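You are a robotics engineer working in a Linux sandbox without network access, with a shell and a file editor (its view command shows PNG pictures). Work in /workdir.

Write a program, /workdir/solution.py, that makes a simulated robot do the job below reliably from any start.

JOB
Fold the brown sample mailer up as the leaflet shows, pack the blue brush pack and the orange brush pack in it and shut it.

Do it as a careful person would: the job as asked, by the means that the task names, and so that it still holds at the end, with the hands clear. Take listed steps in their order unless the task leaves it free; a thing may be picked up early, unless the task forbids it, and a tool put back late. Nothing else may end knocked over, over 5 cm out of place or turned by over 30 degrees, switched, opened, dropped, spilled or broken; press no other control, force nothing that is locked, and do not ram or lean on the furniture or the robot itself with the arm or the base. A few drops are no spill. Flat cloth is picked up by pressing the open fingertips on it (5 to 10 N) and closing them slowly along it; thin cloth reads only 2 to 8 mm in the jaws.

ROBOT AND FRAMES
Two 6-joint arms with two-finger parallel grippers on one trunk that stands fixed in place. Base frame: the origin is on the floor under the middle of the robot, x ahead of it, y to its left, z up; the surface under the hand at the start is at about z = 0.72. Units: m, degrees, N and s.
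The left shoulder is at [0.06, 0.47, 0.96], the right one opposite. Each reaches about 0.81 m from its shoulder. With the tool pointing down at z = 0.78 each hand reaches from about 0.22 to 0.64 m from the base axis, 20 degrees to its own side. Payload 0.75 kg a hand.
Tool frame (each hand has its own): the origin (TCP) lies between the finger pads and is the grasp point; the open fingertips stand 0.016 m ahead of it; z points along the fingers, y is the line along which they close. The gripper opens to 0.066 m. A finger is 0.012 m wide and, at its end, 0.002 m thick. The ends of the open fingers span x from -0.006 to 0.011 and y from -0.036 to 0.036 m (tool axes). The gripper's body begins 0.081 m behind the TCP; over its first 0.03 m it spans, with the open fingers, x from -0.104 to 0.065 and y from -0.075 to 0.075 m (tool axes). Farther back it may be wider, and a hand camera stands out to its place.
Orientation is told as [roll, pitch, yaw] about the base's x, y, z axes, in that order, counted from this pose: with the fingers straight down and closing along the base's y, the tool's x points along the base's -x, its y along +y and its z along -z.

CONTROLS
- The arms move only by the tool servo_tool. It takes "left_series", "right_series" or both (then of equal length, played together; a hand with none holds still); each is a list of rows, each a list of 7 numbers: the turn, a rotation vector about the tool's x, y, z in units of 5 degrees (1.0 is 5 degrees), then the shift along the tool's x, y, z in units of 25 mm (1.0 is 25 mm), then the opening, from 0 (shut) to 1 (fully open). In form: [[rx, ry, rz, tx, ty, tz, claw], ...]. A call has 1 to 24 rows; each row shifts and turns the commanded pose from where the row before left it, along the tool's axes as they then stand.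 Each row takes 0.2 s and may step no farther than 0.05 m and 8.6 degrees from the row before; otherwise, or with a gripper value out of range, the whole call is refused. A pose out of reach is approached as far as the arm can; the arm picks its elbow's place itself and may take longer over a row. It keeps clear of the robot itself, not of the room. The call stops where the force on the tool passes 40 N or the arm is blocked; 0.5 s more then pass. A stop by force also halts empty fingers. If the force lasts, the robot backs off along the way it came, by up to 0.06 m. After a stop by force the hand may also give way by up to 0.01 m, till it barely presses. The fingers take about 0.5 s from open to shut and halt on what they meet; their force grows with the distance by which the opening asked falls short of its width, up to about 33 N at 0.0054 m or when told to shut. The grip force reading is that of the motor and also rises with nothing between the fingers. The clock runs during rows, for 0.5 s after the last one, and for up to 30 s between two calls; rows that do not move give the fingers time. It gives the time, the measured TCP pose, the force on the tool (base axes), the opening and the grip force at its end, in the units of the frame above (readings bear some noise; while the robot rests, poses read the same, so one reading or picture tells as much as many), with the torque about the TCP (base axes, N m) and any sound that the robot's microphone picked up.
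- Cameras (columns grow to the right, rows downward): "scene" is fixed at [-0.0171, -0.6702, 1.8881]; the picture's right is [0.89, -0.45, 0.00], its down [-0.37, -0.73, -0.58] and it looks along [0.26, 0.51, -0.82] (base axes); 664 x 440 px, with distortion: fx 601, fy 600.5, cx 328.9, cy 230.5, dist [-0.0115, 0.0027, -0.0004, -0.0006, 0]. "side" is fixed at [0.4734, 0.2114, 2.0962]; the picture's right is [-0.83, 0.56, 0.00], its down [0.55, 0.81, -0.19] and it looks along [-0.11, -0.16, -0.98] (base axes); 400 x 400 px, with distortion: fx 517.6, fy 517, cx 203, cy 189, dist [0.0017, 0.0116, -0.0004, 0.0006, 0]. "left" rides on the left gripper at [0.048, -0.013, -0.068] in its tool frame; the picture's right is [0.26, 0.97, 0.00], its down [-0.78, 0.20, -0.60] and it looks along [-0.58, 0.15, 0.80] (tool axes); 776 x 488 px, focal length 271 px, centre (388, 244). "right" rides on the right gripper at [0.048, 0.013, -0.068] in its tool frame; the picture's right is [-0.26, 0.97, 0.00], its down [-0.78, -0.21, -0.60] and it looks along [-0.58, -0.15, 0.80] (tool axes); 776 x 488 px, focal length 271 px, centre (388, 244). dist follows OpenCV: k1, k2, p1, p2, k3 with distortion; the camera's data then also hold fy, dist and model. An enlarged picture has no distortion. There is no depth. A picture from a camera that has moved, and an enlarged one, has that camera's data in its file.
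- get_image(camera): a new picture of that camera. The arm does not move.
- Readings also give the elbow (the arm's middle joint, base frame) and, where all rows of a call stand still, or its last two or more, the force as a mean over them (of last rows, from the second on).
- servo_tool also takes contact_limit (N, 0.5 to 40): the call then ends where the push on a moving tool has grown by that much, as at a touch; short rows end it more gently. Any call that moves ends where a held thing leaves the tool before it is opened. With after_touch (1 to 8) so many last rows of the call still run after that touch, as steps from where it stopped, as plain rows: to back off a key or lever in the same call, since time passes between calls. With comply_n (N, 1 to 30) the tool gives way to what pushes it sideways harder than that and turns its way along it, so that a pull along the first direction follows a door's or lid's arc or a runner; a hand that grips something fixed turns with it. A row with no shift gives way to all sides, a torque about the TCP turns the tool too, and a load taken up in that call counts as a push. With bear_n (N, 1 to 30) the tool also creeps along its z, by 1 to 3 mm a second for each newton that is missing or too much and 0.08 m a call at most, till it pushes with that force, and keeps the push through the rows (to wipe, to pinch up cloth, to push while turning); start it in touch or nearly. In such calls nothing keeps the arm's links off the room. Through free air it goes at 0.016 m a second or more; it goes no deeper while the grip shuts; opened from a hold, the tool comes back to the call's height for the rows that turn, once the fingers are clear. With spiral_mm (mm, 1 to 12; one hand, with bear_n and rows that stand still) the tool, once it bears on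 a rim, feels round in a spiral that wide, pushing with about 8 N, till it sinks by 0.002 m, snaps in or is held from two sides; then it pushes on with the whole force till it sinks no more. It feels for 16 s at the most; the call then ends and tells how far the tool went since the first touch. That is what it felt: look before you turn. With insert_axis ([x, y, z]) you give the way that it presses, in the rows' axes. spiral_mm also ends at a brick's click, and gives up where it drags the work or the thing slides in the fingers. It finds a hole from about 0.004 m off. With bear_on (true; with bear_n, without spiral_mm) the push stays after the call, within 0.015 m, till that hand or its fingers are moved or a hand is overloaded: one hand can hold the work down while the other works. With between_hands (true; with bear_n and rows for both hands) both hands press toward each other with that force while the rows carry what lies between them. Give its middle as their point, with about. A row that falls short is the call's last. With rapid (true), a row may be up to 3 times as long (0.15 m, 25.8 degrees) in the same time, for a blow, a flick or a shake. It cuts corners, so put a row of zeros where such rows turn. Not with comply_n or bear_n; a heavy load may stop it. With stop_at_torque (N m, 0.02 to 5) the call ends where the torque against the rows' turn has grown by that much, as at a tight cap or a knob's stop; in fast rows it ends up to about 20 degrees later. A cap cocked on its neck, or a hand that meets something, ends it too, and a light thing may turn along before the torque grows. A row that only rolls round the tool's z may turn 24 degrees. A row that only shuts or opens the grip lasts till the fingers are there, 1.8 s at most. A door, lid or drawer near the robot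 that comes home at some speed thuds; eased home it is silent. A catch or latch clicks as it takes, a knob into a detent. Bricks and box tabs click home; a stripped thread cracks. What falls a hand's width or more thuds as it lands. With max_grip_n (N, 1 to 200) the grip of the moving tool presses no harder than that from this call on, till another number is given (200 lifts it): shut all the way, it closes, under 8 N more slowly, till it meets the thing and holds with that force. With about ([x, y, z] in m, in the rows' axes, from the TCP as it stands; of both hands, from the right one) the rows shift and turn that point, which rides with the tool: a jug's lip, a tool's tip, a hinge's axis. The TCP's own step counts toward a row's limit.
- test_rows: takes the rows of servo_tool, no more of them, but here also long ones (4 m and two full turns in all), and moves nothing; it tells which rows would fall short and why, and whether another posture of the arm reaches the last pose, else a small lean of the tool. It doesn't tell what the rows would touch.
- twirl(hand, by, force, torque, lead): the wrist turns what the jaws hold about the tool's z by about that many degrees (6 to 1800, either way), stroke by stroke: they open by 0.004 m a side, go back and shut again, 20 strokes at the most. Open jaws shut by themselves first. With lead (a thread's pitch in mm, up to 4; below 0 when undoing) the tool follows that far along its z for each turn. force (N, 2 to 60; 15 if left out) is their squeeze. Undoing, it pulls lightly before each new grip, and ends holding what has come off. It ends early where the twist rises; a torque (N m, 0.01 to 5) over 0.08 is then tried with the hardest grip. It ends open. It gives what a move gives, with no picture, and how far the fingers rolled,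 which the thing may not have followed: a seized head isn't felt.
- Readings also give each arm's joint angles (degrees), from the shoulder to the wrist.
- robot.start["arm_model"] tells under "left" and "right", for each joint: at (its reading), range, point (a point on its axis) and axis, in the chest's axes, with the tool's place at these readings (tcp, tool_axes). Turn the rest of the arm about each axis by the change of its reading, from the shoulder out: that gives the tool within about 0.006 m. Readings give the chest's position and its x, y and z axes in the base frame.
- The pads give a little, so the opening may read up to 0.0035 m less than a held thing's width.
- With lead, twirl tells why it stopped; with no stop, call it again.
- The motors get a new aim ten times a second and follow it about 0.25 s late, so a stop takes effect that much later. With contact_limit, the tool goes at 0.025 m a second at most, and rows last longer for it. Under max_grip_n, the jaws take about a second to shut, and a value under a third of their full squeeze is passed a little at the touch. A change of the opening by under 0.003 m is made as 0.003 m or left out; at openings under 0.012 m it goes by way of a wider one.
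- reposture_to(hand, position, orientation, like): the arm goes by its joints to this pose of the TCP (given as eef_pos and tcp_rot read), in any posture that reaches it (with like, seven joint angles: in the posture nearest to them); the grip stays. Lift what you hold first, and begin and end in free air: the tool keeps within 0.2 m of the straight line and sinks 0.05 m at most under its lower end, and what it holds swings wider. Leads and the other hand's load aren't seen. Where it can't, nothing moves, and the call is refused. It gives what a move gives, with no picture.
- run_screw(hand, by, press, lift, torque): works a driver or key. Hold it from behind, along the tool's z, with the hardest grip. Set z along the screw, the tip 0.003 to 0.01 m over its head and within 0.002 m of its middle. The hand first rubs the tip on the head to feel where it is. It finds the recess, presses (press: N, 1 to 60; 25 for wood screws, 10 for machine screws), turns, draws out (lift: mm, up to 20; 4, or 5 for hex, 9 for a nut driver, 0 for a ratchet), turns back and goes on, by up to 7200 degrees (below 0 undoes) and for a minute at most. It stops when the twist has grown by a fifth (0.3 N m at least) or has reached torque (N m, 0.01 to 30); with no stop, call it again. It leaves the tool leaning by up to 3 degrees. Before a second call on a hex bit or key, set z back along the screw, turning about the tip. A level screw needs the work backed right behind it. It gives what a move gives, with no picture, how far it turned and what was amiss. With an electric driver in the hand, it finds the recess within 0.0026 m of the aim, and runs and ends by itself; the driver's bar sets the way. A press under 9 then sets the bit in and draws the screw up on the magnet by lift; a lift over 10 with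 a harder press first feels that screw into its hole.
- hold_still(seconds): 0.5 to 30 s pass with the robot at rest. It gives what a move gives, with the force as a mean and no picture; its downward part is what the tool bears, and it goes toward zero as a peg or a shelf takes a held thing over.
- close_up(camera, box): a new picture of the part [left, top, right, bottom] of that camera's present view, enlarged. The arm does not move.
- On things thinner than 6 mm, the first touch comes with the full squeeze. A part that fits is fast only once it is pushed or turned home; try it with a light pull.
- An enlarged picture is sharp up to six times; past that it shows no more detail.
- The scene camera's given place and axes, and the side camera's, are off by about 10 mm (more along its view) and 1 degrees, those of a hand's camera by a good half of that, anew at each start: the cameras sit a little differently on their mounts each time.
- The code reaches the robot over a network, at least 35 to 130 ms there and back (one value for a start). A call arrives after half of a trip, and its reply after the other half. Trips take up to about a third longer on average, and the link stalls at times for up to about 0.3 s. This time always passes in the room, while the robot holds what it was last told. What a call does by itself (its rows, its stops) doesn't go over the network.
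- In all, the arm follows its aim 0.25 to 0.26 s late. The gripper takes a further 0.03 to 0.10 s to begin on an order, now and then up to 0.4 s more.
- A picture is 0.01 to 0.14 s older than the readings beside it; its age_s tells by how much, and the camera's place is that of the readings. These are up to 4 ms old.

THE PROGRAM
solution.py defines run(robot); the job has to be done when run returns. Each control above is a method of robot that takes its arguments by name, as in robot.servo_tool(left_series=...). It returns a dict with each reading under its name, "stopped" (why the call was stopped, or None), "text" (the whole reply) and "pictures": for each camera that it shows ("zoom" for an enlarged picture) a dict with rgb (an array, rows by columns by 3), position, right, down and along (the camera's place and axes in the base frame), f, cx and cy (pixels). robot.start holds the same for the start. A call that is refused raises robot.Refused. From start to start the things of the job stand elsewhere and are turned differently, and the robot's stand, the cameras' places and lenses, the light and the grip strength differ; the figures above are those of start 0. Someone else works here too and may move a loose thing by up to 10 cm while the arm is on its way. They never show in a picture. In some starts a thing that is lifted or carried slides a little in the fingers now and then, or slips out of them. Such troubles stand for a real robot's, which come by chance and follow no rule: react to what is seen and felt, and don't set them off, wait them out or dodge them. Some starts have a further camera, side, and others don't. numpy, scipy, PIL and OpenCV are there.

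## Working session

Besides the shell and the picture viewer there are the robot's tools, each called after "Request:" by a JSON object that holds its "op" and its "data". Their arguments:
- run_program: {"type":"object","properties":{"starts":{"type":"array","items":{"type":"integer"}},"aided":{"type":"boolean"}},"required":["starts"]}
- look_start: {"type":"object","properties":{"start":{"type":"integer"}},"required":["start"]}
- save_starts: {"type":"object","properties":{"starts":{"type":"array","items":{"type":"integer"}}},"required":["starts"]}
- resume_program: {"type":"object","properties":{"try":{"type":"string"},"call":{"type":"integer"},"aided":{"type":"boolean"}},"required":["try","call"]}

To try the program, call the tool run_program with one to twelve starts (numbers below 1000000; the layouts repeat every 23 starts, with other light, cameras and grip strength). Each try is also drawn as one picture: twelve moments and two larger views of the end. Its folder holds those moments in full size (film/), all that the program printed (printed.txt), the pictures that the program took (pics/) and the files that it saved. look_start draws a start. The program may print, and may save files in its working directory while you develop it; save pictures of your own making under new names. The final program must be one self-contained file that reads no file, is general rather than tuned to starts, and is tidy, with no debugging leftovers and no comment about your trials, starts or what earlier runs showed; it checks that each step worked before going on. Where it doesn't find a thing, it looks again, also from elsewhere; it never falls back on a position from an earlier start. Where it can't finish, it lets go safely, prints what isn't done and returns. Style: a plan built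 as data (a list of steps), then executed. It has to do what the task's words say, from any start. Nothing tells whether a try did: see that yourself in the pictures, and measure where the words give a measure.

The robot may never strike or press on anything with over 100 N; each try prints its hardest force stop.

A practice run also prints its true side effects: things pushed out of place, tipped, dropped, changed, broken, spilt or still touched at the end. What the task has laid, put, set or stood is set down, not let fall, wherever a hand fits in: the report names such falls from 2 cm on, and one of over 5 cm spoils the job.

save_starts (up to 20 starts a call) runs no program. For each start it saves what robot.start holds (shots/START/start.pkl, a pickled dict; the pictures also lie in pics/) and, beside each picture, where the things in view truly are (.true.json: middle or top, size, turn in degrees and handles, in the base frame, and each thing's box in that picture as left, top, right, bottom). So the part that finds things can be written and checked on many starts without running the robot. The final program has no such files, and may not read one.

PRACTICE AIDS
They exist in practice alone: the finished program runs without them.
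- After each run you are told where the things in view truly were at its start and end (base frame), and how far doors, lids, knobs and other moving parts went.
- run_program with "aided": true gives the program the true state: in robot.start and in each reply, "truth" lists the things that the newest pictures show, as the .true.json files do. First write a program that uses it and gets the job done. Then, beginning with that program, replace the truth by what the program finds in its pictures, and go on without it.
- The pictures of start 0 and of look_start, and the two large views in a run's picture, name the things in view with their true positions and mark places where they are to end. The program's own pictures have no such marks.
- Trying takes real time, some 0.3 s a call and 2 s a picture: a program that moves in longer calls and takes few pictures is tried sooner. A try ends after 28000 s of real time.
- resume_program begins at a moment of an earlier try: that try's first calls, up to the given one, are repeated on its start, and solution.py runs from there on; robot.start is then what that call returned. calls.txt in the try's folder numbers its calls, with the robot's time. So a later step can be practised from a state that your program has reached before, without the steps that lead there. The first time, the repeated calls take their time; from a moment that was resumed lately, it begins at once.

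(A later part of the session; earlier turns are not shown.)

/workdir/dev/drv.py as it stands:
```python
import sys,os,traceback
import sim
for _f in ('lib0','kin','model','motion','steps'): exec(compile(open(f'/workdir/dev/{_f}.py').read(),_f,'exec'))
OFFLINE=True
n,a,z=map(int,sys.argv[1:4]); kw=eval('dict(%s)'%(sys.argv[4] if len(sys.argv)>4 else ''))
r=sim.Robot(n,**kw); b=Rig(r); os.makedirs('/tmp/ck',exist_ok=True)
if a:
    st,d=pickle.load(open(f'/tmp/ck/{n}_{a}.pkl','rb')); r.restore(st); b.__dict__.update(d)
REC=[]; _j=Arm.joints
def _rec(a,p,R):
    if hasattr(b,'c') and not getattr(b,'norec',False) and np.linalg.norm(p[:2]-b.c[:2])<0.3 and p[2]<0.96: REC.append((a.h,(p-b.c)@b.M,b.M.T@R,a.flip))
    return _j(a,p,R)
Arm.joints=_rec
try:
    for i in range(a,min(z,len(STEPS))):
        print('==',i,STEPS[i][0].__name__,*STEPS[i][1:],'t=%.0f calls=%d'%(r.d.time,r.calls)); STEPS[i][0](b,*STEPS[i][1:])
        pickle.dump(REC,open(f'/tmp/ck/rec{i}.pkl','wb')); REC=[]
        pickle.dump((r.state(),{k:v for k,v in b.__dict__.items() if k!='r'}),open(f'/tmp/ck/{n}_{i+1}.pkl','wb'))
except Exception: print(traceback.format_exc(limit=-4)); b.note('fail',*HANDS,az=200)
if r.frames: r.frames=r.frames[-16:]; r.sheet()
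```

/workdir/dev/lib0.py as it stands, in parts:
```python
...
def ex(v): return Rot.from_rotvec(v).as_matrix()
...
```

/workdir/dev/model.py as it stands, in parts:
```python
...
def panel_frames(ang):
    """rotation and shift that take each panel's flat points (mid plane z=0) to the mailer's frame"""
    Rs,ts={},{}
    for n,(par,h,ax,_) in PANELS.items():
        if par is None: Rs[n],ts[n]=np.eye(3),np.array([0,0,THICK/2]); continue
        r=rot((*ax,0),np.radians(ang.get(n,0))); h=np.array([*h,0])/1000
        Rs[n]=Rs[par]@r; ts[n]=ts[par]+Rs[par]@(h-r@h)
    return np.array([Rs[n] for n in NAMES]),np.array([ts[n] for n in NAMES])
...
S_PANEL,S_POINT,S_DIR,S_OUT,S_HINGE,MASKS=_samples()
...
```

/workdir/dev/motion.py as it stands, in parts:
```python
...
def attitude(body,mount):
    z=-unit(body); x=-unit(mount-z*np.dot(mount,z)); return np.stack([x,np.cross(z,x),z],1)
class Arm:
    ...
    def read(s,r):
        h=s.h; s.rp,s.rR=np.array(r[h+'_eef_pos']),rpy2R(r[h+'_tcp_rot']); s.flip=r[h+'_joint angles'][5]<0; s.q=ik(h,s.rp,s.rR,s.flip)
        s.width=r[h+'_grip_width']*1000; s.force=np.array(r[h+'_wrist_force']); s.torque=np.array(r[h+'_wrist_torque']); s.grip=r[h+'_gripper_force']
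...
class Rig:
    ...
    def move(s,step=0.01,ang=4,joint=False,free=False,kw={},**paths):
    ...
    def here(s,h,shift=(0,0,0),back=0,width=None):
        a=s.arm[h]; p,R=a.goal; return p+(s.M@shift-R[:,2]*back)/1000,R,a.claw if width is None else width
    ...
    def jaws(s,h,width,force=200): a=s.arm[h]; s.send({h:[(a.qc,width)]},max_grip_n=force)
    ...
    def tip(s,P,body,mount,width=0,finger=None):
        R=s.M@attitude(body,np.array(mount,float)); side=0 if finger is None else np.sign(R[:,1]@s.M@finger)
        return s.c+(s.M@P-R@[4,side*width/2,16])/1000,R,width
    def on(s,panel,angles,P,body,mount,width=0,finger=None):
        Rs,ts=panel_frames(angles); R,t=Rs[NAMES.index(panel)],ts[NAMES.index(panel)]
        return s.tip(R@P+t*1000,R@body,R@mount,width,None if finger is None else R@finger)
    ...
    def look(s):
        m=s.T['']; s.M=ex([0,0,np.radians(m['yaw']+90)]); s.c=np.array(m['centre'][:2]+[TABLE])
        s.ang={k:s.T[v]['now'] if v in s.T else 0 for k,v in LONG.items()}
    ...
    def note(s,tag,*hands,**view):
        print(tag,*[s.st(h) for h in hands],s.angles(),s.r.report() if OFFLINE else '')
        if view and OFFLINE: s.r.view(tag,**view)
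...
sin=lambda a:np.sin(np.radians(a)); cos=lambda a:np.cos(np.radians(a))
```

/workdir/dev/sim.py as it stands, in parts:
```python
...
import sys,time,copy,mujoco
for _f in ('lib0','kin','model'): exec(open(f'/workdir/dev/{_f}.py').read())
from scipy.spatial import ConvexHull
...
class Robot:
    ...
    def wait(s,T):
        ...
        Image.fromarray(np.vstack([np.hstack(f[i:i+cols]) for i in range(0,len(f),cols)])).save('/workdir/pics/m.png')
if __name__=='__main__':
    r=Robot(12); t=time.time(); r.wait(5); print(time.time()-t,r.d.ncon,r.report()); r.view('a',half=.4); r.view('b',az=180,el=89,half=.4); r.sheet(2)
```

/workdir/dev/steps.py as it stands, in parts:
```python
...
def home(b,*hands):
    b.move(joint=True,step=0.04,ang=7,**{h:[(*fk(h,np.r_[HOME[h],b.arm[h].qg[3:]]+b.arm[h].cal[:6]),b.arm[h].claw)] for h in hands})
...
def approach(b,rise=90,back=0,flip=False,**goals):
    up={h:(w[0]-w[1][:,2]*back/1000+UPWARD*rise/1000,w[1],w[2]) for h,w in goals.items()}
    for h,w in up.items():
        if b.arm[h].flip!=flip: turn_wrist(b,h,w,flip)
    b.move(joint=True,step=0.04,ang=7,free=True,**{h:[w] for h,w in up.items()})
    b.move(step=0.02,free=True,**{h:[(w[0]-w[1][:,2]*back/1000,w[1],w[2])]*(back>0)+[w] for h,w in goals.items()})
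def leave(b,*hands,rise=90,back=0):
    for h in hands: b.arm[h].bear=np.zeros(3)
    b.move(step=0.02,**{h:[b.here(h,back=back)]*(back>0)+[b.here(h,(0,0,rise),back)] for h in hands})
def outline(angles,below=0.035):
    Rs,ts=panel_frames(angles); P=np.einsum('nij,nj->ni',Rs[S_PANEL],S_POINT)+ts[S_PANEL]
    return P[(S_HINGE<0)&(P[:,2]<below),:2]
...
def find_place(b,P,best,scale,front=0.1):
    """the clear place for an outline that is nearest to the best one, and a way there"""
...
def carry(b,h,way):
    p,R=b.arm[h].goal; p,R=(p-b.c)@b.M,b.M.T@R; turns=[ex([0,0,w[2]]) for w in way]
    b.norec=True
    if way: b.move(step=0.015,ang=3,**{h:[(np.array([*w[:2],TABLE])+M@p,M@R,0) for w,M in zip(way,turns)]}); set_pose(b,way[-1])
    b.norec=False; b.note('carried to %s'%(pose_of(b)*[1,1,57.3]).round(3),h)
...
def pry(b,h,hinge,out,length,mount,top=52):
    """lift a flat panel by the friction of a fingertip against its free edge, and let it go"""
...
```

```bash
cd /workdir/dev; python3 - <<'E'
s=open('steps.py').read()
a=s.index('STEPS=')
s=s[:a]+'''def take_front(b,h):
    """hold the mailer by its front wall"""
    s=SIDE[h]; lean=28 if h=='right' else 8
    grip=lambda a,w:b.on('front',{'front':a},(-95.5,s*45,0),(-cos(lean),s*sin(lean),0),(0,1,0),w)
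    approach(b,rise=60,back=30,**{h:grip(b.ang['front'],30)}); b.jaws(h,0); b.note('front gripped',h)
    b.arm[h].bear=np.array([0,0,-2.]); b.move(**{h:[grip(88,0)]})
def bear_down(b,h,force=10): b.arm[h].bear=np.array([0,0,-force]); b.move(**{h:[b.here(h)]})
def let_go(b,h): b.arm[h].bear=np.zeros(3); b.move(**{h:[b.here(h,width=30)]}); leave(b,h,back=40,rise=80); home(b,h)
def shift(b,h,best,scale):
    bear_down(b,h,1); carry(b,h,find_place(b,outline(b.ang),best,scale,0.14)); bear_down(b,h); b.look()
def to_place3(b): home(b,'right'); take_front(b,'left'); shift(b,'left',(0.34,0.12,0),(0.03,0.03,8))
def ear(b,h,name):
    s=SIDE[h]; e=1 if name=='back' else -1; panel=name[0]+'ear'+h[0].upper(); start=b.ang[panel]
    def at(a,gap=0,th=None):
        th=th or np.interp(a,[0,60],[b.ang[name],88]); Rs,ts=panel_frames({name:th,panel:a}); R,t=Rs[NAMES.index(panel)],ts[NAMES.index(panel)]
        u=np.interp(a,[70,135],[0,1])*(e>0); body=np.array([-0.45*u+0.25*e*np.interp(a,[0,70],[1,0]),s*(0.68-0.3*u),0.73+0.08*u])
        return b.tip(R@(e*71.5,s*129,-np.interp(a,[0,80,140],[3.5,5,4.5])-gap)+t*1000,body,(0.5*u,-s,1))
    approach(b,rise=50,back=30,**{h:at(start,8)}); b.note('start',h)
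    b.move(step=0.008,**{h:[at(a) for a in np.linspace(start,146,11)]}); b.note('ear in',h,az=90*s,el=50,half=0.17); b.wait(3)
    b.move(step=0.012,**{h:[at(a) for a in (130,115,100,85)]+[at(80,14)]}); leave(b,h,back=40,rise=30); b.note('ear done',h); b.look()
def swap(b,h): take_front(b,h); bear_down(b,h); let_go(b,OTHER[h]); b.look()
def side(b,h):
    s=SIDE[h]; X=-18; mount=(-1,0,0)
    pry(b,h,(X-6,s*163),(0,s),61.8,mount)
    def upper(y,z,t,w): return b.tip((X,s*(93.3+y),z),(0,s*sin(t),cos(t)),mount,w,(0,-s,1))
    b.move(**{h:[b.here(h,(0,s*10,15)),upper(142,60,25,20),upper(136,9,35,0)]}); b.note('under',h,az=180,el=3)
    b.move(step=0.007,**{h:[upper(*w,0) for w in ((123,10,35),(115,22,38),(105,34,42),(90,46,47),(70,64,52))]}); b.note('up',h,az=180,el=3)
    b.move(**{h:[upper(*w) for w in ((48,78,55,0),(22,88,55,20),(-5,90,55,45),(-22,87,55,52))]}); b.note('upright',h,az=180,el=3)
    def pinch(T,d,low):
        B=np.array([-6.7*sin(T/2)-d*sin(T)+1.35*cos(T),64.35+6.7*cos(T/2)+d*cos(T)+1.35*sin(T)]); across=np.array([1.2,low])-B
        return upper(*B,np.degrees(np.arctan2(-across[1],across[0])),np.linalg.norm(across))
    for part in (((60,29,44),(75,30,43),(90,31,42)),((105,32,41),(120,32,40),(135,32,38)),((150,32,36),(165,32,34),(178,32,32.3))):
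        b.move(step=0.005,**{h:[pinch(*w) for w in part]}); b.note('roll',h,az=180,el=3)
    b.jaws(h,0,20); b.wait(2); b.note('pinched',h); b.jaws(h,26); leave(b,h,back=50,rise=50); b.note('side done',h,az=200); b.look()
STEPS=[(survey,),(drag,),(front_wall,),(back_wall,),(to_place3,),(ear,'right','back'),(ear,'right','front'),(swap,'right'),(ear,'left','back'),(ear,'left','front'),(side,'left'),(swap,'left'),(side,'right')]
'''
open('steps.py','w').write(s)
E
time python3 drv.py 12 4 13 | cut -c1-190
```

```text
== 4 to_place3 t=159 calls=70
front gripped l[-56  42  45] F[-13   4  -3] w2 topR=0 |m [ 0 -3] -0 t1 L.tipp>front:51 L.tipm>front:45
carried to [0.34 0.12 0.  ] l[-54  46  44] F[0 0 0] w3 front=87 |m [-1  1] 0 t1 L.tipp>front:33 L.tipm>front:33
== 5 ear right back t=179 calls=80
start r[  65 -129   20] F[0 0 0] w0 front=88 |m [0 0] -0 t0 L.tipp>front:33 L.tipm>front:33
ear in r[ 28 -61  25] F[-2 -5  4] w0 back=81 lid=7 bearR=136 wingR=113 |m [3 3] 2 t0 L.tipp>front:35 L.tipm>front:34 R.finp>bearR:2 R.tipp>bearR:3 R.mount>wingR:12 R.tipm>bearR:3 L.rail>tuck
ear done r[  15 -141   84] F[0 0 0] w0 back=84 bearR=79 wingR=66 |m [2 1] 1 t0 L.tipp>front:36 L.tipm>front:35 R.mount>wingR:4 R.tipp>bearR:2 R.tipm>bearR:3
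== 6 ear right front t=201 calls=87
Traceback (most recent call last):
  File "steps", line 28, in approach
  File "motion", line 60, in move
  File "/workdir/dev/drv.py", line 12, in _rec
    return _j(a,p,R)
  File "motion", line 26, in joints
Short: right joint limit [  63.   23.  123.  152.   11. -172.]

fail l[-53  45  42] F[0 2 5] w3 r[  12 -143   84] F[0 0 0] w0  |m [0 0] 0 t0 
real	0m6.096s
user	0m5.944s
sys	0m0.148s
```

```bash
cd /workdir/dev; cat > clr.py <<'E'
import sys
for _f in ('lib0','kin','model','motion'): exec(open(f'/workdir/dev/{_f}.py').read())
from scipy.ndimage import distance_transform_edt
DT=np.array([distance_transform_edt(m==0) for m in MASKS],np.float32)
def boxpts(x,y,z,st=12):
    ax=[np.linspace(a,b,max(2,int((b-a)/st)+1)) for a,b in (x,y,z)]; G=np.stack(np.meshgrid(*ax,indexing='ij'),-1); k=np.zeros(G.shape[:3],int)
    k[[0,-1]]+=1; k[:,[0,-1]]+=1; k[:,:,[0,-1]]+=1; return G[k>=2]
def grip_pts(sg,w=0,start=22):
    P=[boxpts((-30,30),(-76,76),(-100,-70)),boxpts((-104,-30),(-24,24),(-135,-81)),boxpts((30,66),(-sg*13-14,-sg*13+14),(-95,-72)),boxpts((-30,30),(-40,40),(-230,-130),25)]
    for t in np.arange(start,86,8):
        x0,x1,y=[np.interp(t,[0,20,56,66],v) for v in ((-1,-9,-24,-28),(9,16,30,34),(2,10.6,26,26))]; P.append([(x,s*(y+w/2),16-t) for x in (x0,4,x1) for s in (1,-1)])
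    return np.vstack(P)-[4,0,16]
def clear(P,ang,skip=()):
    Rs,ts=panel_frames(ang); d=P[...,2].copy()
    for i,n in enumerate(NAMES):
        if n in skip or (abs(Rs[i][2,2])>.999 and ts[i][2]<.003): continue
        q=(P-ts[i]*1000)@Rs[i]; u=q[...,:2]+[130,240]; c=np.clip(u,0,[419,479]); d=np.minimum(d,np.hypot(DT[i][c[...,0].astype(int),c[...,1].astype(int)]+np.linalg.norm(u-c,axis=-1),q[...,2]))
    return d.min(-1)
if __name__=='__main__':
    G=grip_pts(1); O=[(t,az,r) for t in range(0,66,8) for az in range(-30,211,15) for r in range(0,360,20)]
    def ori(t,az,r):
        k=ex(np.radians(t)*np.array([-np.sin(np.radians(az)),np.cos(np.radians(az)),0])); return k@attitude([0,0,1.],np.array([np.cos(np.radians(r)),np.sin(np.radians(r)),0]))
    RR=np.array([ori(*o) for o in O]); D=np.degrees(np.arccos(np.clip((np.einsum('aij,bij->ab',RR,RR)-1)/2,-1,1)))
    for e,name,panel,base in ((1,'back','bearL',{}),(-1,'front','fearL',{'bearL':80})):
        C=[]; A=(5,30,55,80,105,125,143)
        for a in A:
            ang={'front':88,'back':86,**base,panel:a}; Rs,ts=panel_frames(ang); i=NAMES.index(panel); tip=Rs[i]@(e*73,129,-5)+ts[i]*1000
            P=tip+G@RR.transpose(0,2,1); c=clear(P,ang,(panel,)); q=(P-ts[i]*1000)@Rs[i]; u=np.clip(q[...,:2]+[130,240],0,[419,479]).astype(int)
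            own=np.where((DT[i][u[...,0],u[...,1]]<2)&(q[...,2]<25),-q[...,2],99).min(1); C.append((c,own))
        for r0 in (0,60,120,180,240,300):
            cost=np.where([abs((o[2]-r0+180)%360-180)<25 for o in O],0,1e3); back=[]
            for k,(c,own) in enumerate(C):
                if k: T=cost[:,None]+(D/15)**2; back.append(T.argmin(0)); cost=T.min(0)
                cost=cost+(np.maximum(18-c,0)/3)**2+(np.maximum(1-own,0)/2)**2
            j=[cost.argmin()]
            for bk in back[::-1]: j.append(bk[j[-1]])
            print(name,'%.0f'%cost.min(),*['%s:%.0f/%.0f'%(str(O[i]).replace(' ',''),C[k][0][i],C[k][1][i]) for k,i in enumerate(j[::-1])])
E
time python3 clr.py
```

```text
back 24 (48,75,20):15/1 (48,105,60):15/4 (48,120,80):17/6 (48,120,80):17/9 (40,135,80):12/5 (32,165,80):13/8 (32,180,80):12/7
back 16 (40,60,80):18/-1 (48,75,120):19/7 (48,90,140):20/9 (48,105,160):18/11 (40,120,180):15/8 (32,135,180):15/3 (32,150,180):17/4
back 6 (48,90,140):19/6 (48,105,160):21/8 (48,120,180):21/11 (40,120,180):23/6 (32,135,180):18/3 (32,135,180):15/3 (32,150,180):17/4
back 12 (48,105,160):19/-5 (48,105,160):21/8 (48,120,180):21/11 (40,120,180):23/6 (32,135,180):18/3 (32,135,180):15/3 (32,150,180):17/4
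back 13 (48,90,240):19/6 (48,90,240):17/8 (48,120,220):17/10 (40,120,200):17/8 (32,135,180):18/3 (32,135,180):15/3 (32,150,180):17/4
back 18 (56,75,280):21/2 (56,90,280):22/21 (48,105,280):25/16 (48,120,280):17/12 (40,135,280):12/7 (32,150,280):12/2 (32,180,280):11/-1
front 20 (40,120,20):31/9 (40,120,20):32/10 (40,120,20):26/10 (40,120,20):17/7 (40,120,20):13/-1 (48,105,20):13/2 (48,90,20):8/3
front 21 (48,120,40):20/8 (48,120,40):21/11 (48,120,40):21/13 (48,120,40):22/8 (48,120,40):12/3 (48,105,20):13/2 (48,90,20):8/3
front 20 (32,90,140):32/1 (32,90,140):33/1 (32,90,140):20/1 (32,105,160):17/8 (32,105,180):12/1 (32,90,200):14/-1 (40,75,200):10/4
front 18 (48,105,180):19/10 (40,105,180):31/10 (40,105,180):31/11 (40,105,180):16/10 (32,105,180):12/1 (32,90,200):14/-1 (40,75,200):10/4
front 16 (48,120,220):21/8 (48,120,220):22/11 (48,120,220):22/13 (48,120,220):23/8 (48,120,220):13/2 (40,90,200):13/2 (40,75,200):10/4
front 21 (48,165,280):21/11 (48,150,260):21/10 (48,135,240):22/9 (48,120,220):23/8 (48,120,220):13/2 (40,90,200):13/2 (40,75,200):10/4
real	0m10.323s
user	0m8.104s
sys	0m1.612s
```

```bash
cd /workdir/dev; wc -l *.py *.sh; cat steps.py
```

```text
    1 cals.py
   37 clr.py
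   20 drv.py
   17 e1.py
   22 e10.py
   15 e11.py
   29 e12.py
   30 e13.py
   19 e2.py
    8 e20.py
   13 e3.py
   14 e4.py
    6 e5.py
   29 e6.py
   18 e7.py
   16 e8.py
   23 e9.py
   42 flatfit.py
   17 g.py
   33 geo.py
   25 kin.py
   22 lay.py
   22 lay2.py
   28 lay3.py
   53 lib0.py
   30 lib1.py
   66 model.py
   12 mont.py
  127 motion.py
   20 rect.py
   48 rect2.py
   29 region.py
  171 sim.py
  161 steps.py
   21 t.py
   20 t2.py
   21 t3.py
   16 t4.py
   12 t5.py
   10 top.py
    5 all.sh
    2 last.sh
    2 mk.sh
 1332 total
UPWARD=np.array([0,0,1.])
HOME={'left':np.array([5,-15,105.]),'right':np.array([30,-5,95.])}
def radial(h,p): return unit([p[0]-0.06,p[1]-0.47*SIDE[h],0])
def home(b,*hands):
    b.move(joint=True,step=0.04,ang=7,**{h:[(*fk(h,np.r_[HOME[h],b.arm[h].qg[3:]]+b.arm[h].cal[:6]),b.arm[h].claw)] for h in hands})
def turn_wrist(b,h,w,flip):
    home(b,h); b.arm[h].flip=flip; b.sync(h,*fk(h,np.r_[HOME[h],b.arm[h].joints(*w[:2])[3:]]+b.arm[h].cal[:6]),flip)
BODY=np.array([(x,y,-70) for x in (-30,30) for y in (-76,76)]+[(-104,y,-85) for y in (-24,24)]+[(66,y,-72) for y in (-27,27)]+[(x,y,-130) for x in (-35,35) for y in (-40,40)])/1000
def margin(h,p,R):
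    q=ik(h,p,R); B=p+BODY@R.T
    return -99 if q is None else min(*(q-LOW),*(HIGH-q),q[4]-10,300*np.maximum(B[:,0]-0.175,B[:,2]-0.87).min())
SPOTS={'left':[(15,125,9),(85,65,9),(-20,200,9)],'right':[(0,-208,9),(15,-130,9),(85,-70,9)]}
def leaning(b,h,spots,way):
    """the spot and the most upright way in which the shut fingertips can follow the mailer"""
    options=[]
    for i,P in enumerate(np.array(spots,float)):
        out=radial(h,b.c+b.M@P/1000)@b.M
        for t in range(-15,54,4):
            p,R,_=w=b.tip(P,UPWARD*cos(t)-out*sin(t),out)
            spare=min(margin(h,p+shift_of(b,P,pose),R) for pose in [pose_of(b)]+way[2::3]); options.append((min(spare,6)-0.03*abs(t)-i,spare,P,w))
    _,spare,P,w=max(options,key=lambda o:o[0])
    return (P,w) if spare>0 else None
def shift_of(b,P,pose): return np.array([*pose[:2],TABLE])-b.c+(ex([0,0,pose[2]])-b.M)@P/1000
def approach(b,rise=90,back=0,flip=False,**goals):
    up={h:(w[0]-w[1][:,2]*back/1000+UPWARD*rise/1000,w[1],w[2]) for h,w in goals.items()}
    for h,w in up.items():
        if b.arm[h].flip!=flip: turn_wrist(b,h,w,flip)
    b.move(joint=True,step=0.04,ang=7,free=True,**{h:[w] for h,w in up.items()})
    b.move(step=0.02,free=True,**{h:[(w[0]-w[1][:,2]*back/1000,w[1],w[2])]*(back>0)+[w] for h,w in goals.items()})
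def leave(b,*hands,rise=90,back=0):
    for h in hands: b.arm[h].bear=np.zeros(3)
    b.move(step=0.02,**{h:[b.here(h,back=back)]*(back>0)+[b.here(h,(0,0,rise),back)] for h in hands})
def outline(angles,below=0.035):
    Rs,ts=panel_frames(angles); P=np.einsum('nij,nj->ni',Rs[S_PANEL],S_POINT)+ts[S_PANEL]
    return P[(S_HINGE<0)&(P[:,2]<below),:2]
def placed(P,pose): return P@ex([0,0,pose[2]])[:2,:2].T+pose[:2]
def pose_of(b): return np.array([*b.c[:2],rv(b.M)[2]])
def set_pose(b,pose): b.c=np.array([*pose[:2],TABLE]); b.M=ex([0,0,pose[2]])
def tray_gap(b,P):
    q=(P-b.tray[:2])@ex([0,0,b.tray[2]])[:2,:2]
    return np.linalg.norm(np.maximum(abs(q)-[0.085,0.095],0),axis=1).min()
def find_place(b,P,best,scale,front=0.1):
    """the clear place for an outline that is nearest to the best one, and a way there"""
    start=pose_of(b); floor=np.array(PANELS['floor'][3])/1000; gap=min(0.015,tray_gap(b,placed(P,start))-0.002)
    grid=np.stack(np.meshgrid(np.arange(0.29,0.47,0.005),np.arange(-0.04,0.36,0.01),np.arange(-40,21,2)),-1).reshape(-1,3)
    for goal in grid[np.argsort((((grid-best)/scale)**2).sum(1))]*[1,1,np.pi/180]:
        Q=placed(P,goal)
        if min(Q[:,0].min(),goal[0]-front*np.cos(goal[2]))>0.178 and Q[:,0].max()<b.span[1]+0.003 and placed(floor,goal)[:,0].min()>b.span[0]-0.015 and tray_gap(b,Q)>0.016 and tray_gap(b,placed(P*0.5,goal))>0: break
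    for y in np.arange(goal[1],0.4,0.01):
        via=np.array([goal[0],y,goal[2]])
        if all(tray_gap(b,placed(P,start+(via-start)*u))>gap for u in np.linspace(0,1,15)): break
    return [p+(q-p)*u for p,q in ((start,via),(via,goal)) for u in np.arange(1,7)/6 if np.abs(q-p).max()>1e-3]
def carry(b,h,way):
    p,R=b.arm[h].goal; p,R=(p-b.c)@b.M,b.M.T@R; turns=[ex([0,0,w[2]]) for w in way]
    b.norec=True
    if way: b.move(step=0.015,ang=3,**{h:[(np.array([*w[:2],TABLE])+M@p,M@R,0) for w,M in zip(way,turns)]}); set_pose(b,way[-1])
    b.norec=False; b.note('carried to %s'%(pose_of(b)*[1,1,57.3]).round(3),h)
def survey(b):
    b.look(); t=b.T['black sample tray']; b.tray=np.array([*t['centre'][:2],np.radians(t['yaw'])])
    x=placed(outline({}),pose_of(b))[:,0]; b.span=x.min(),x.max()
    for h in HANDS: b.sync(h,*fk(h,np.r_[HOME[h],0,90,45]))
def slide(b,way,grips):
    """press on the flat blank with the fingertips and lead it along"""
    hold(b,7,**{h:w for h,(_,w) in grips.items()})
    for i in range(0,len(way),3):
        if i: b.press(tries=1,**{h:(0,0,-7) for h in grips})
        b.move(step=0.008,**{h:[(b.arm[h].goal[0]+shift_of(b,P,w),b.arm[h].goal[1],0) for w in way[i:i+3]] for h,(P,_) in grips.items()}); set_pose(b,way[i+2])
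    b.note('dragged %s'%(pose_of(b)*[1,1,57.3]).round(3),*grips)
    leave(b,*grips,rise=60); b.look()
def drag(b):
    for attempt in range(3):
        way=find_place(b,outline({}),(0.36,0.15,-12),(0.015,0.03,10),0.172); grips={h:leaning(b,h,SPOTS[h],way) for h in HANDS}
        if all(grips.values()): return slide(b,way,grips)
        way=find_place(b,outline({}),(0.36,0.15,np.degrees(pose_of(b)[2])),(0.03,0.03,0.1)); slide(b,way,{'left':leaning(b,'left',[(15,0,9)],way)})
def hold(b,force,rise=90,**goals):
    approach(b,rise,**goals); b.settle(*goals,tol=0.002)
    b.move(step=0.003,**{h:[b.here(h,(0,0,-4))] for h in goals}); b.press(**{h:(0,0,-force) for h in goals})
def pry(b,h,hinge,out,length,mount,top=52):
    """lift a flat panel by the friction of a fingertip against its free edge, and let it go"""
    hinge,out=np.array([*hinge,0.]),np.array([*out,0.]); body=out*sin(6)+UPWARD*cos(6)
    at=lambda r,z,w=66:b.tip(hinge+out*r+UPWARD*z,body,mount,w,out)
    approach(b,rise=50,**{h:at(length+6,5)}); b.settle(h); b.move(step=0.003,**{h:[at(length+6,-0.3)]}); b.note('low',h)
    b.arm[h].bear=-b.M@out*4; b.move(**{h:[at(length+3,-0.3)]}); b.jaws(h,0,3); b.note('bite',h)
    b.move(step=0.004,**{h:[at(length*cos(a)+3,length*sin(a))[:2]+(0,) for a in np.linspace(0,top,5)[1:]]}); b.arm[h].bear=np.zeros(3); b.note('pried',h)
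    b.jaws(h,66); b.note('let go',h)
    return at
def stand_up(b,h,hinge,out,length,mount):
    """pry a panel up, sweep it upright with the outer finger and take hold of it"""
    at=pry(b,h,hinge,out,length,mount)
    b.move(**{h:[at(length+6,40),at(length+6,5)]}); b.note('under',h)
    b.move(step=0.006,**{h:[at(length*cos(a),z,w) for a,z,w in ((15,6,66),(30,17,66),(45,29,56),(60,38,40),(72,42,24))]+[at(44*cos(84)+1.4,44,2.7)]})
    b.jaws(h,0); b.note('pinched',h,az=90,el=10)
def front_wall(b):
    h='left'; Y=42; hold(b,14,right=b.tip((15,-55,9),(-0.12,-0.6,0.79),(0.2,1,0))); b.note('held','right')
    stand_up(b,h,(-51.5,Y),(-1,0),62.4,(0,1,0))
    leave(b,'right',rise=80,back=90); b.arm[h].bear=np.array([0,0,-1.])
    carry(b,h,find_place(b,outline({'front':85}),(0.335,0.18,-2),(0.02,0.03,4),0.145)); b.arm[h].bear=np.array([0,0,-4.])
    roll=lambda a:b.on('front',{'front':a},(-95.5,Y,0),(-1,0,0),(0,1,0))
    b.move(**{h:[roll(a) for a in np.linspace(84,142,7)[1:]]}); b.note('over',h,az=90,el=10); b.wait(4)
    b.move(**{h:[roll(a) for a in np.linspace(142,85,7)[1:]]}); b.arm[h].bear=np.zeros(3); b.jaws(h,40); b.note('off',h)
    leave(b,h,rise=90); b.look()
def back_wall(b):
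    name='back'; e=1; ear='bearL'; h='left'; out=(e,0,0); under=(0,0,-1)
    hold(b,12,right=b.tip((20,-203,9),(0.2,-0.55,0.8),(0,1,0)))
    pry(b,h,(80,90),(0,1),48,(1,0,0)); leave(b,h,rise=120)
    fork=lambda a,d,z,up,w=66,th=0:b.on(ear,{name:th,ear:a},(e*97,90+d,z),(e*sin(15),cos(15)*cos(up),cos(15)*sin(up)),out,w,under)
    b.look(); approach(b,flip=True,**{h:fork(15,68,-9,28)}); b.settle(h); b.note('before',h)
    b.move(step=0.006,**{h:[fork(18,36,-6,26),fork(32,34,-3,14),fork(46,30,-1.5,0),fork(46,16,-1.5,0),fork(46,16,-1.5,0,8),fork(46,16,-1.35,0,2.7)]})
    b.jaws(h,0,15); b.note('ear gripped',h)
    b.arm[h].bear=np.array([0,0,-2.])
    roll=lambda th:b.on(ear,{name:th,ear:np.interp(th,[0,45,85],[46,33,0])},(e*97,106,0),(e*sin(15),cos(15),0),out)
    b.move(**{h:[roll(th) for th in np.linspace(0,104,15)[1:]]}); b.note('roll',h)
    b.wait(2); b.move(**{h:[roll(th) for th in (90,80,70,60)]}); b.arm[h].bear=np.zeros(3); b.jaws(h,40); b.note('rest',h)
    b.look()
    deep=lambda th,y=81,w=0:b.on(name,{name:th},(e*105,y,0),(e*sin(25),cos(25),0),out,w)
    th=b.ang[name]; b.move(**{h:[deep(th,110,40),deep(th,81,40)]}); b.jaws(h,0); b.note('wall gripped',h); b.arm[h].bear=np.array([0,0,-2.])
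    b.move(**{h:[deep(t) for t in np.linspace(th,120,9)[1:]]}); b.note('roll',h,az=90,el=30)
    def push(th,r,u):
        lag=u*(th-112); n=np.array([-e*sin(lag),0,-cos(lag)]); rad=np.array([e*cos(lag),0,-sin(lag)])
        return b.on(name,{name:th},(e*(51.5+r),81,-1.35),rad*sin(25+5*u)+np.array([0,cos(25),0])+n*0.15*u,rad,3+u*47,under)
    b.move(step=0.003,**{h:[push(122,53,0.5),push(124,52,1)]}); b.note('open',h,az=90,el=5)
    b.move(step=0.004,**{h:[push(130,49,1),push(136,47,1),push(141,46,1)]}); b.note('push',h)
    b.press(**{h:b.M@[-4,0,-11]}); b.note('pressed',h,az=90,el=5); b.wait(4); b.arm[h].bear=np.zeros(3)
    back=lambda th:b.on(name,{name:th},(e*98,81,-1.35),(e*sin(25),cos(25),-0.1),out,50,under)
    b.move(**{h:[push(126,46,1),back(112),back(100),back(88),back(75)]}); b.note('off',h)
    leave(b,h,back=80); leave(b,'right'); b.note('done',h,az=200); b.look()
def take_front(b,h):
    """hold the mailer by its front wall"""
    s=SIDE[h]; lean=28 if h=='right' else 8
    grip=lambda a,w:b.on('front',{'front':a},(-95.5,s*45,0),(-cos(lean),s*sin(lean),0),(0,1,0),w)
    approach(b,rise=60,back=30,**{h:grip(b.ang['front'],30)}); b.jaws(h,0); b.note('front gripped',h)
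    b.arm[h].bear=np.array([0,0,-2.]); b.move(**{h:[grip(88,0)]})
def bear_down(b,h,force=10): b.arm[h].bear=np.array([0,0,-force]); b.move(**{h:[b.here(h)]})
def let_go(b,h): b.arm[h].bear=np.zeros(3); b.move(**{h:[b.here(h,width=30)]}); leave(b,h,back=40,rise=80); home(b,h)
def shift(b,h,best,scale):
    bear_down(b,h,1); carry(b,h,find_place(b,outline(b.ang),best,scale,0.14)); bear_down(b,h); b.look()
def to_place3(b): home(b,'right'); take_front(b,'left'); shift(b,'left',(0.34,0.12,0),(0.03,0.03,8))
def ear(b,h,name):
    s=SIDE[h]; e=1 if name=='back' else -1; panel=name[0]+'ear'+h[0].upper(); start=b.ang[panel]
    def at(a,gap=0,th=None):
        th=th or np.interp(a,[0,60],[b.ang[name],88]); Rs,ts=panel_frames({name:th,panel:a}); R,t=Rs[NAMES.index(panel)],ts[NAMES.index(panel)]
        u=np.interp(a,[70,135],[0,1])*(e>0); body=np.array([-0.45*u+0.25*e*np.interp(a,[0,70],[1,0]),s*(0.68-0.3*u),0.73+0.08*u])
        return b.tip(R@(e*71.5,s*129,-np.interp(a,[0,80,140],[3.5,5,4.5])-gap)+t*1000,body,(0.5*u,-s,1))
    approach(b,rise=50,back=30,**{h:at(start,8)}); b.note('start',h)
    b.move(step=0.008,**{h:[at(a) for a in np.linspace(start,146,11)]}); b.note('ear in',h,az=90*s,el=50,half=0.17); b.wait(3)
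    b.move(step=0.012,**{h:[at(a) for a in (130,115,100,85)]+[at(80,14)]}); leave(b,h,back=40,rise=30); b.note('ear done',h); b.look()
def swap(b,h): take_front(b,h); bear_down(b,h); let_go(b,OTHER[h]); b.look()
def side(b,h):
    s=SIDE[h]; X=-18; mount=(-1,0,0)
    pry(b,h,(X-6,s*163),(0,s),61.8,mount)
    def upper(y,z,t,w): return b.tip((X,s*(93.3+y),z),(0,s*sin(t),cos(t)),mount,w,(0,-s,1))
    b.move(**{h:[b.here(h,(0,s*10,15)),upper(142,60,25,20),upper(136,9,35,0)]}); b.note('under',h,az=180,el=3)
    b.move(step=0.007,**{h:[upper(*w,0) for w in ((123,10,35),(115,22,38),(105,34,42),(90,46,47),(70,64,52))]}); b.note('up',h,az=180,el=3)
    b.move(**{h:[upper(*w) for w in ((48,78,55,0),(22,88,55,20),(-5,90,55,45),(-22,87,55,52))]}); b.note('upright',h,az=180,el=3)
    def pinch(T,d,low):
        B=np.array([-6.7*sin(T/2)-d*sin(T)+1.35*cos(T),64.35+6.7*cos(T/2)+d*cos(T)+1.35*sin(T)]); across=np.array([1.2,low])-B
        return upper(*B,np.degrees(np.arctan2(-across[1],across[0])),np.linalg.norm(across))
    for part in (((60,29,44),(75,30,43),(90,31,42)),((105,32,41),(120,32,40),(135,32,38)),((150,32,36),(165,32,34),(178,32,32.3))):
        b.move(step=0.005,**{h:[pinch(*w) for w in part]}); b.note('roll',h,az=180,el=3)
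    b.jaws(h,0,20); b.wait(2); b.note('pinched',h); b.jaws(h,26); leave(b,h,back=50,rise=50); b.note('side done',h,az=200); b.look()
STEPS=[(survey,),(drag,),(front_wall,),(back_wall,),(to_place3,),(ear,'right','back'),(ear,'right','front'),(swap,'right'),(ear,'left','back'),(ear,'left','front'),(side,'left'),(swap,'left'),(side,'right')]
```

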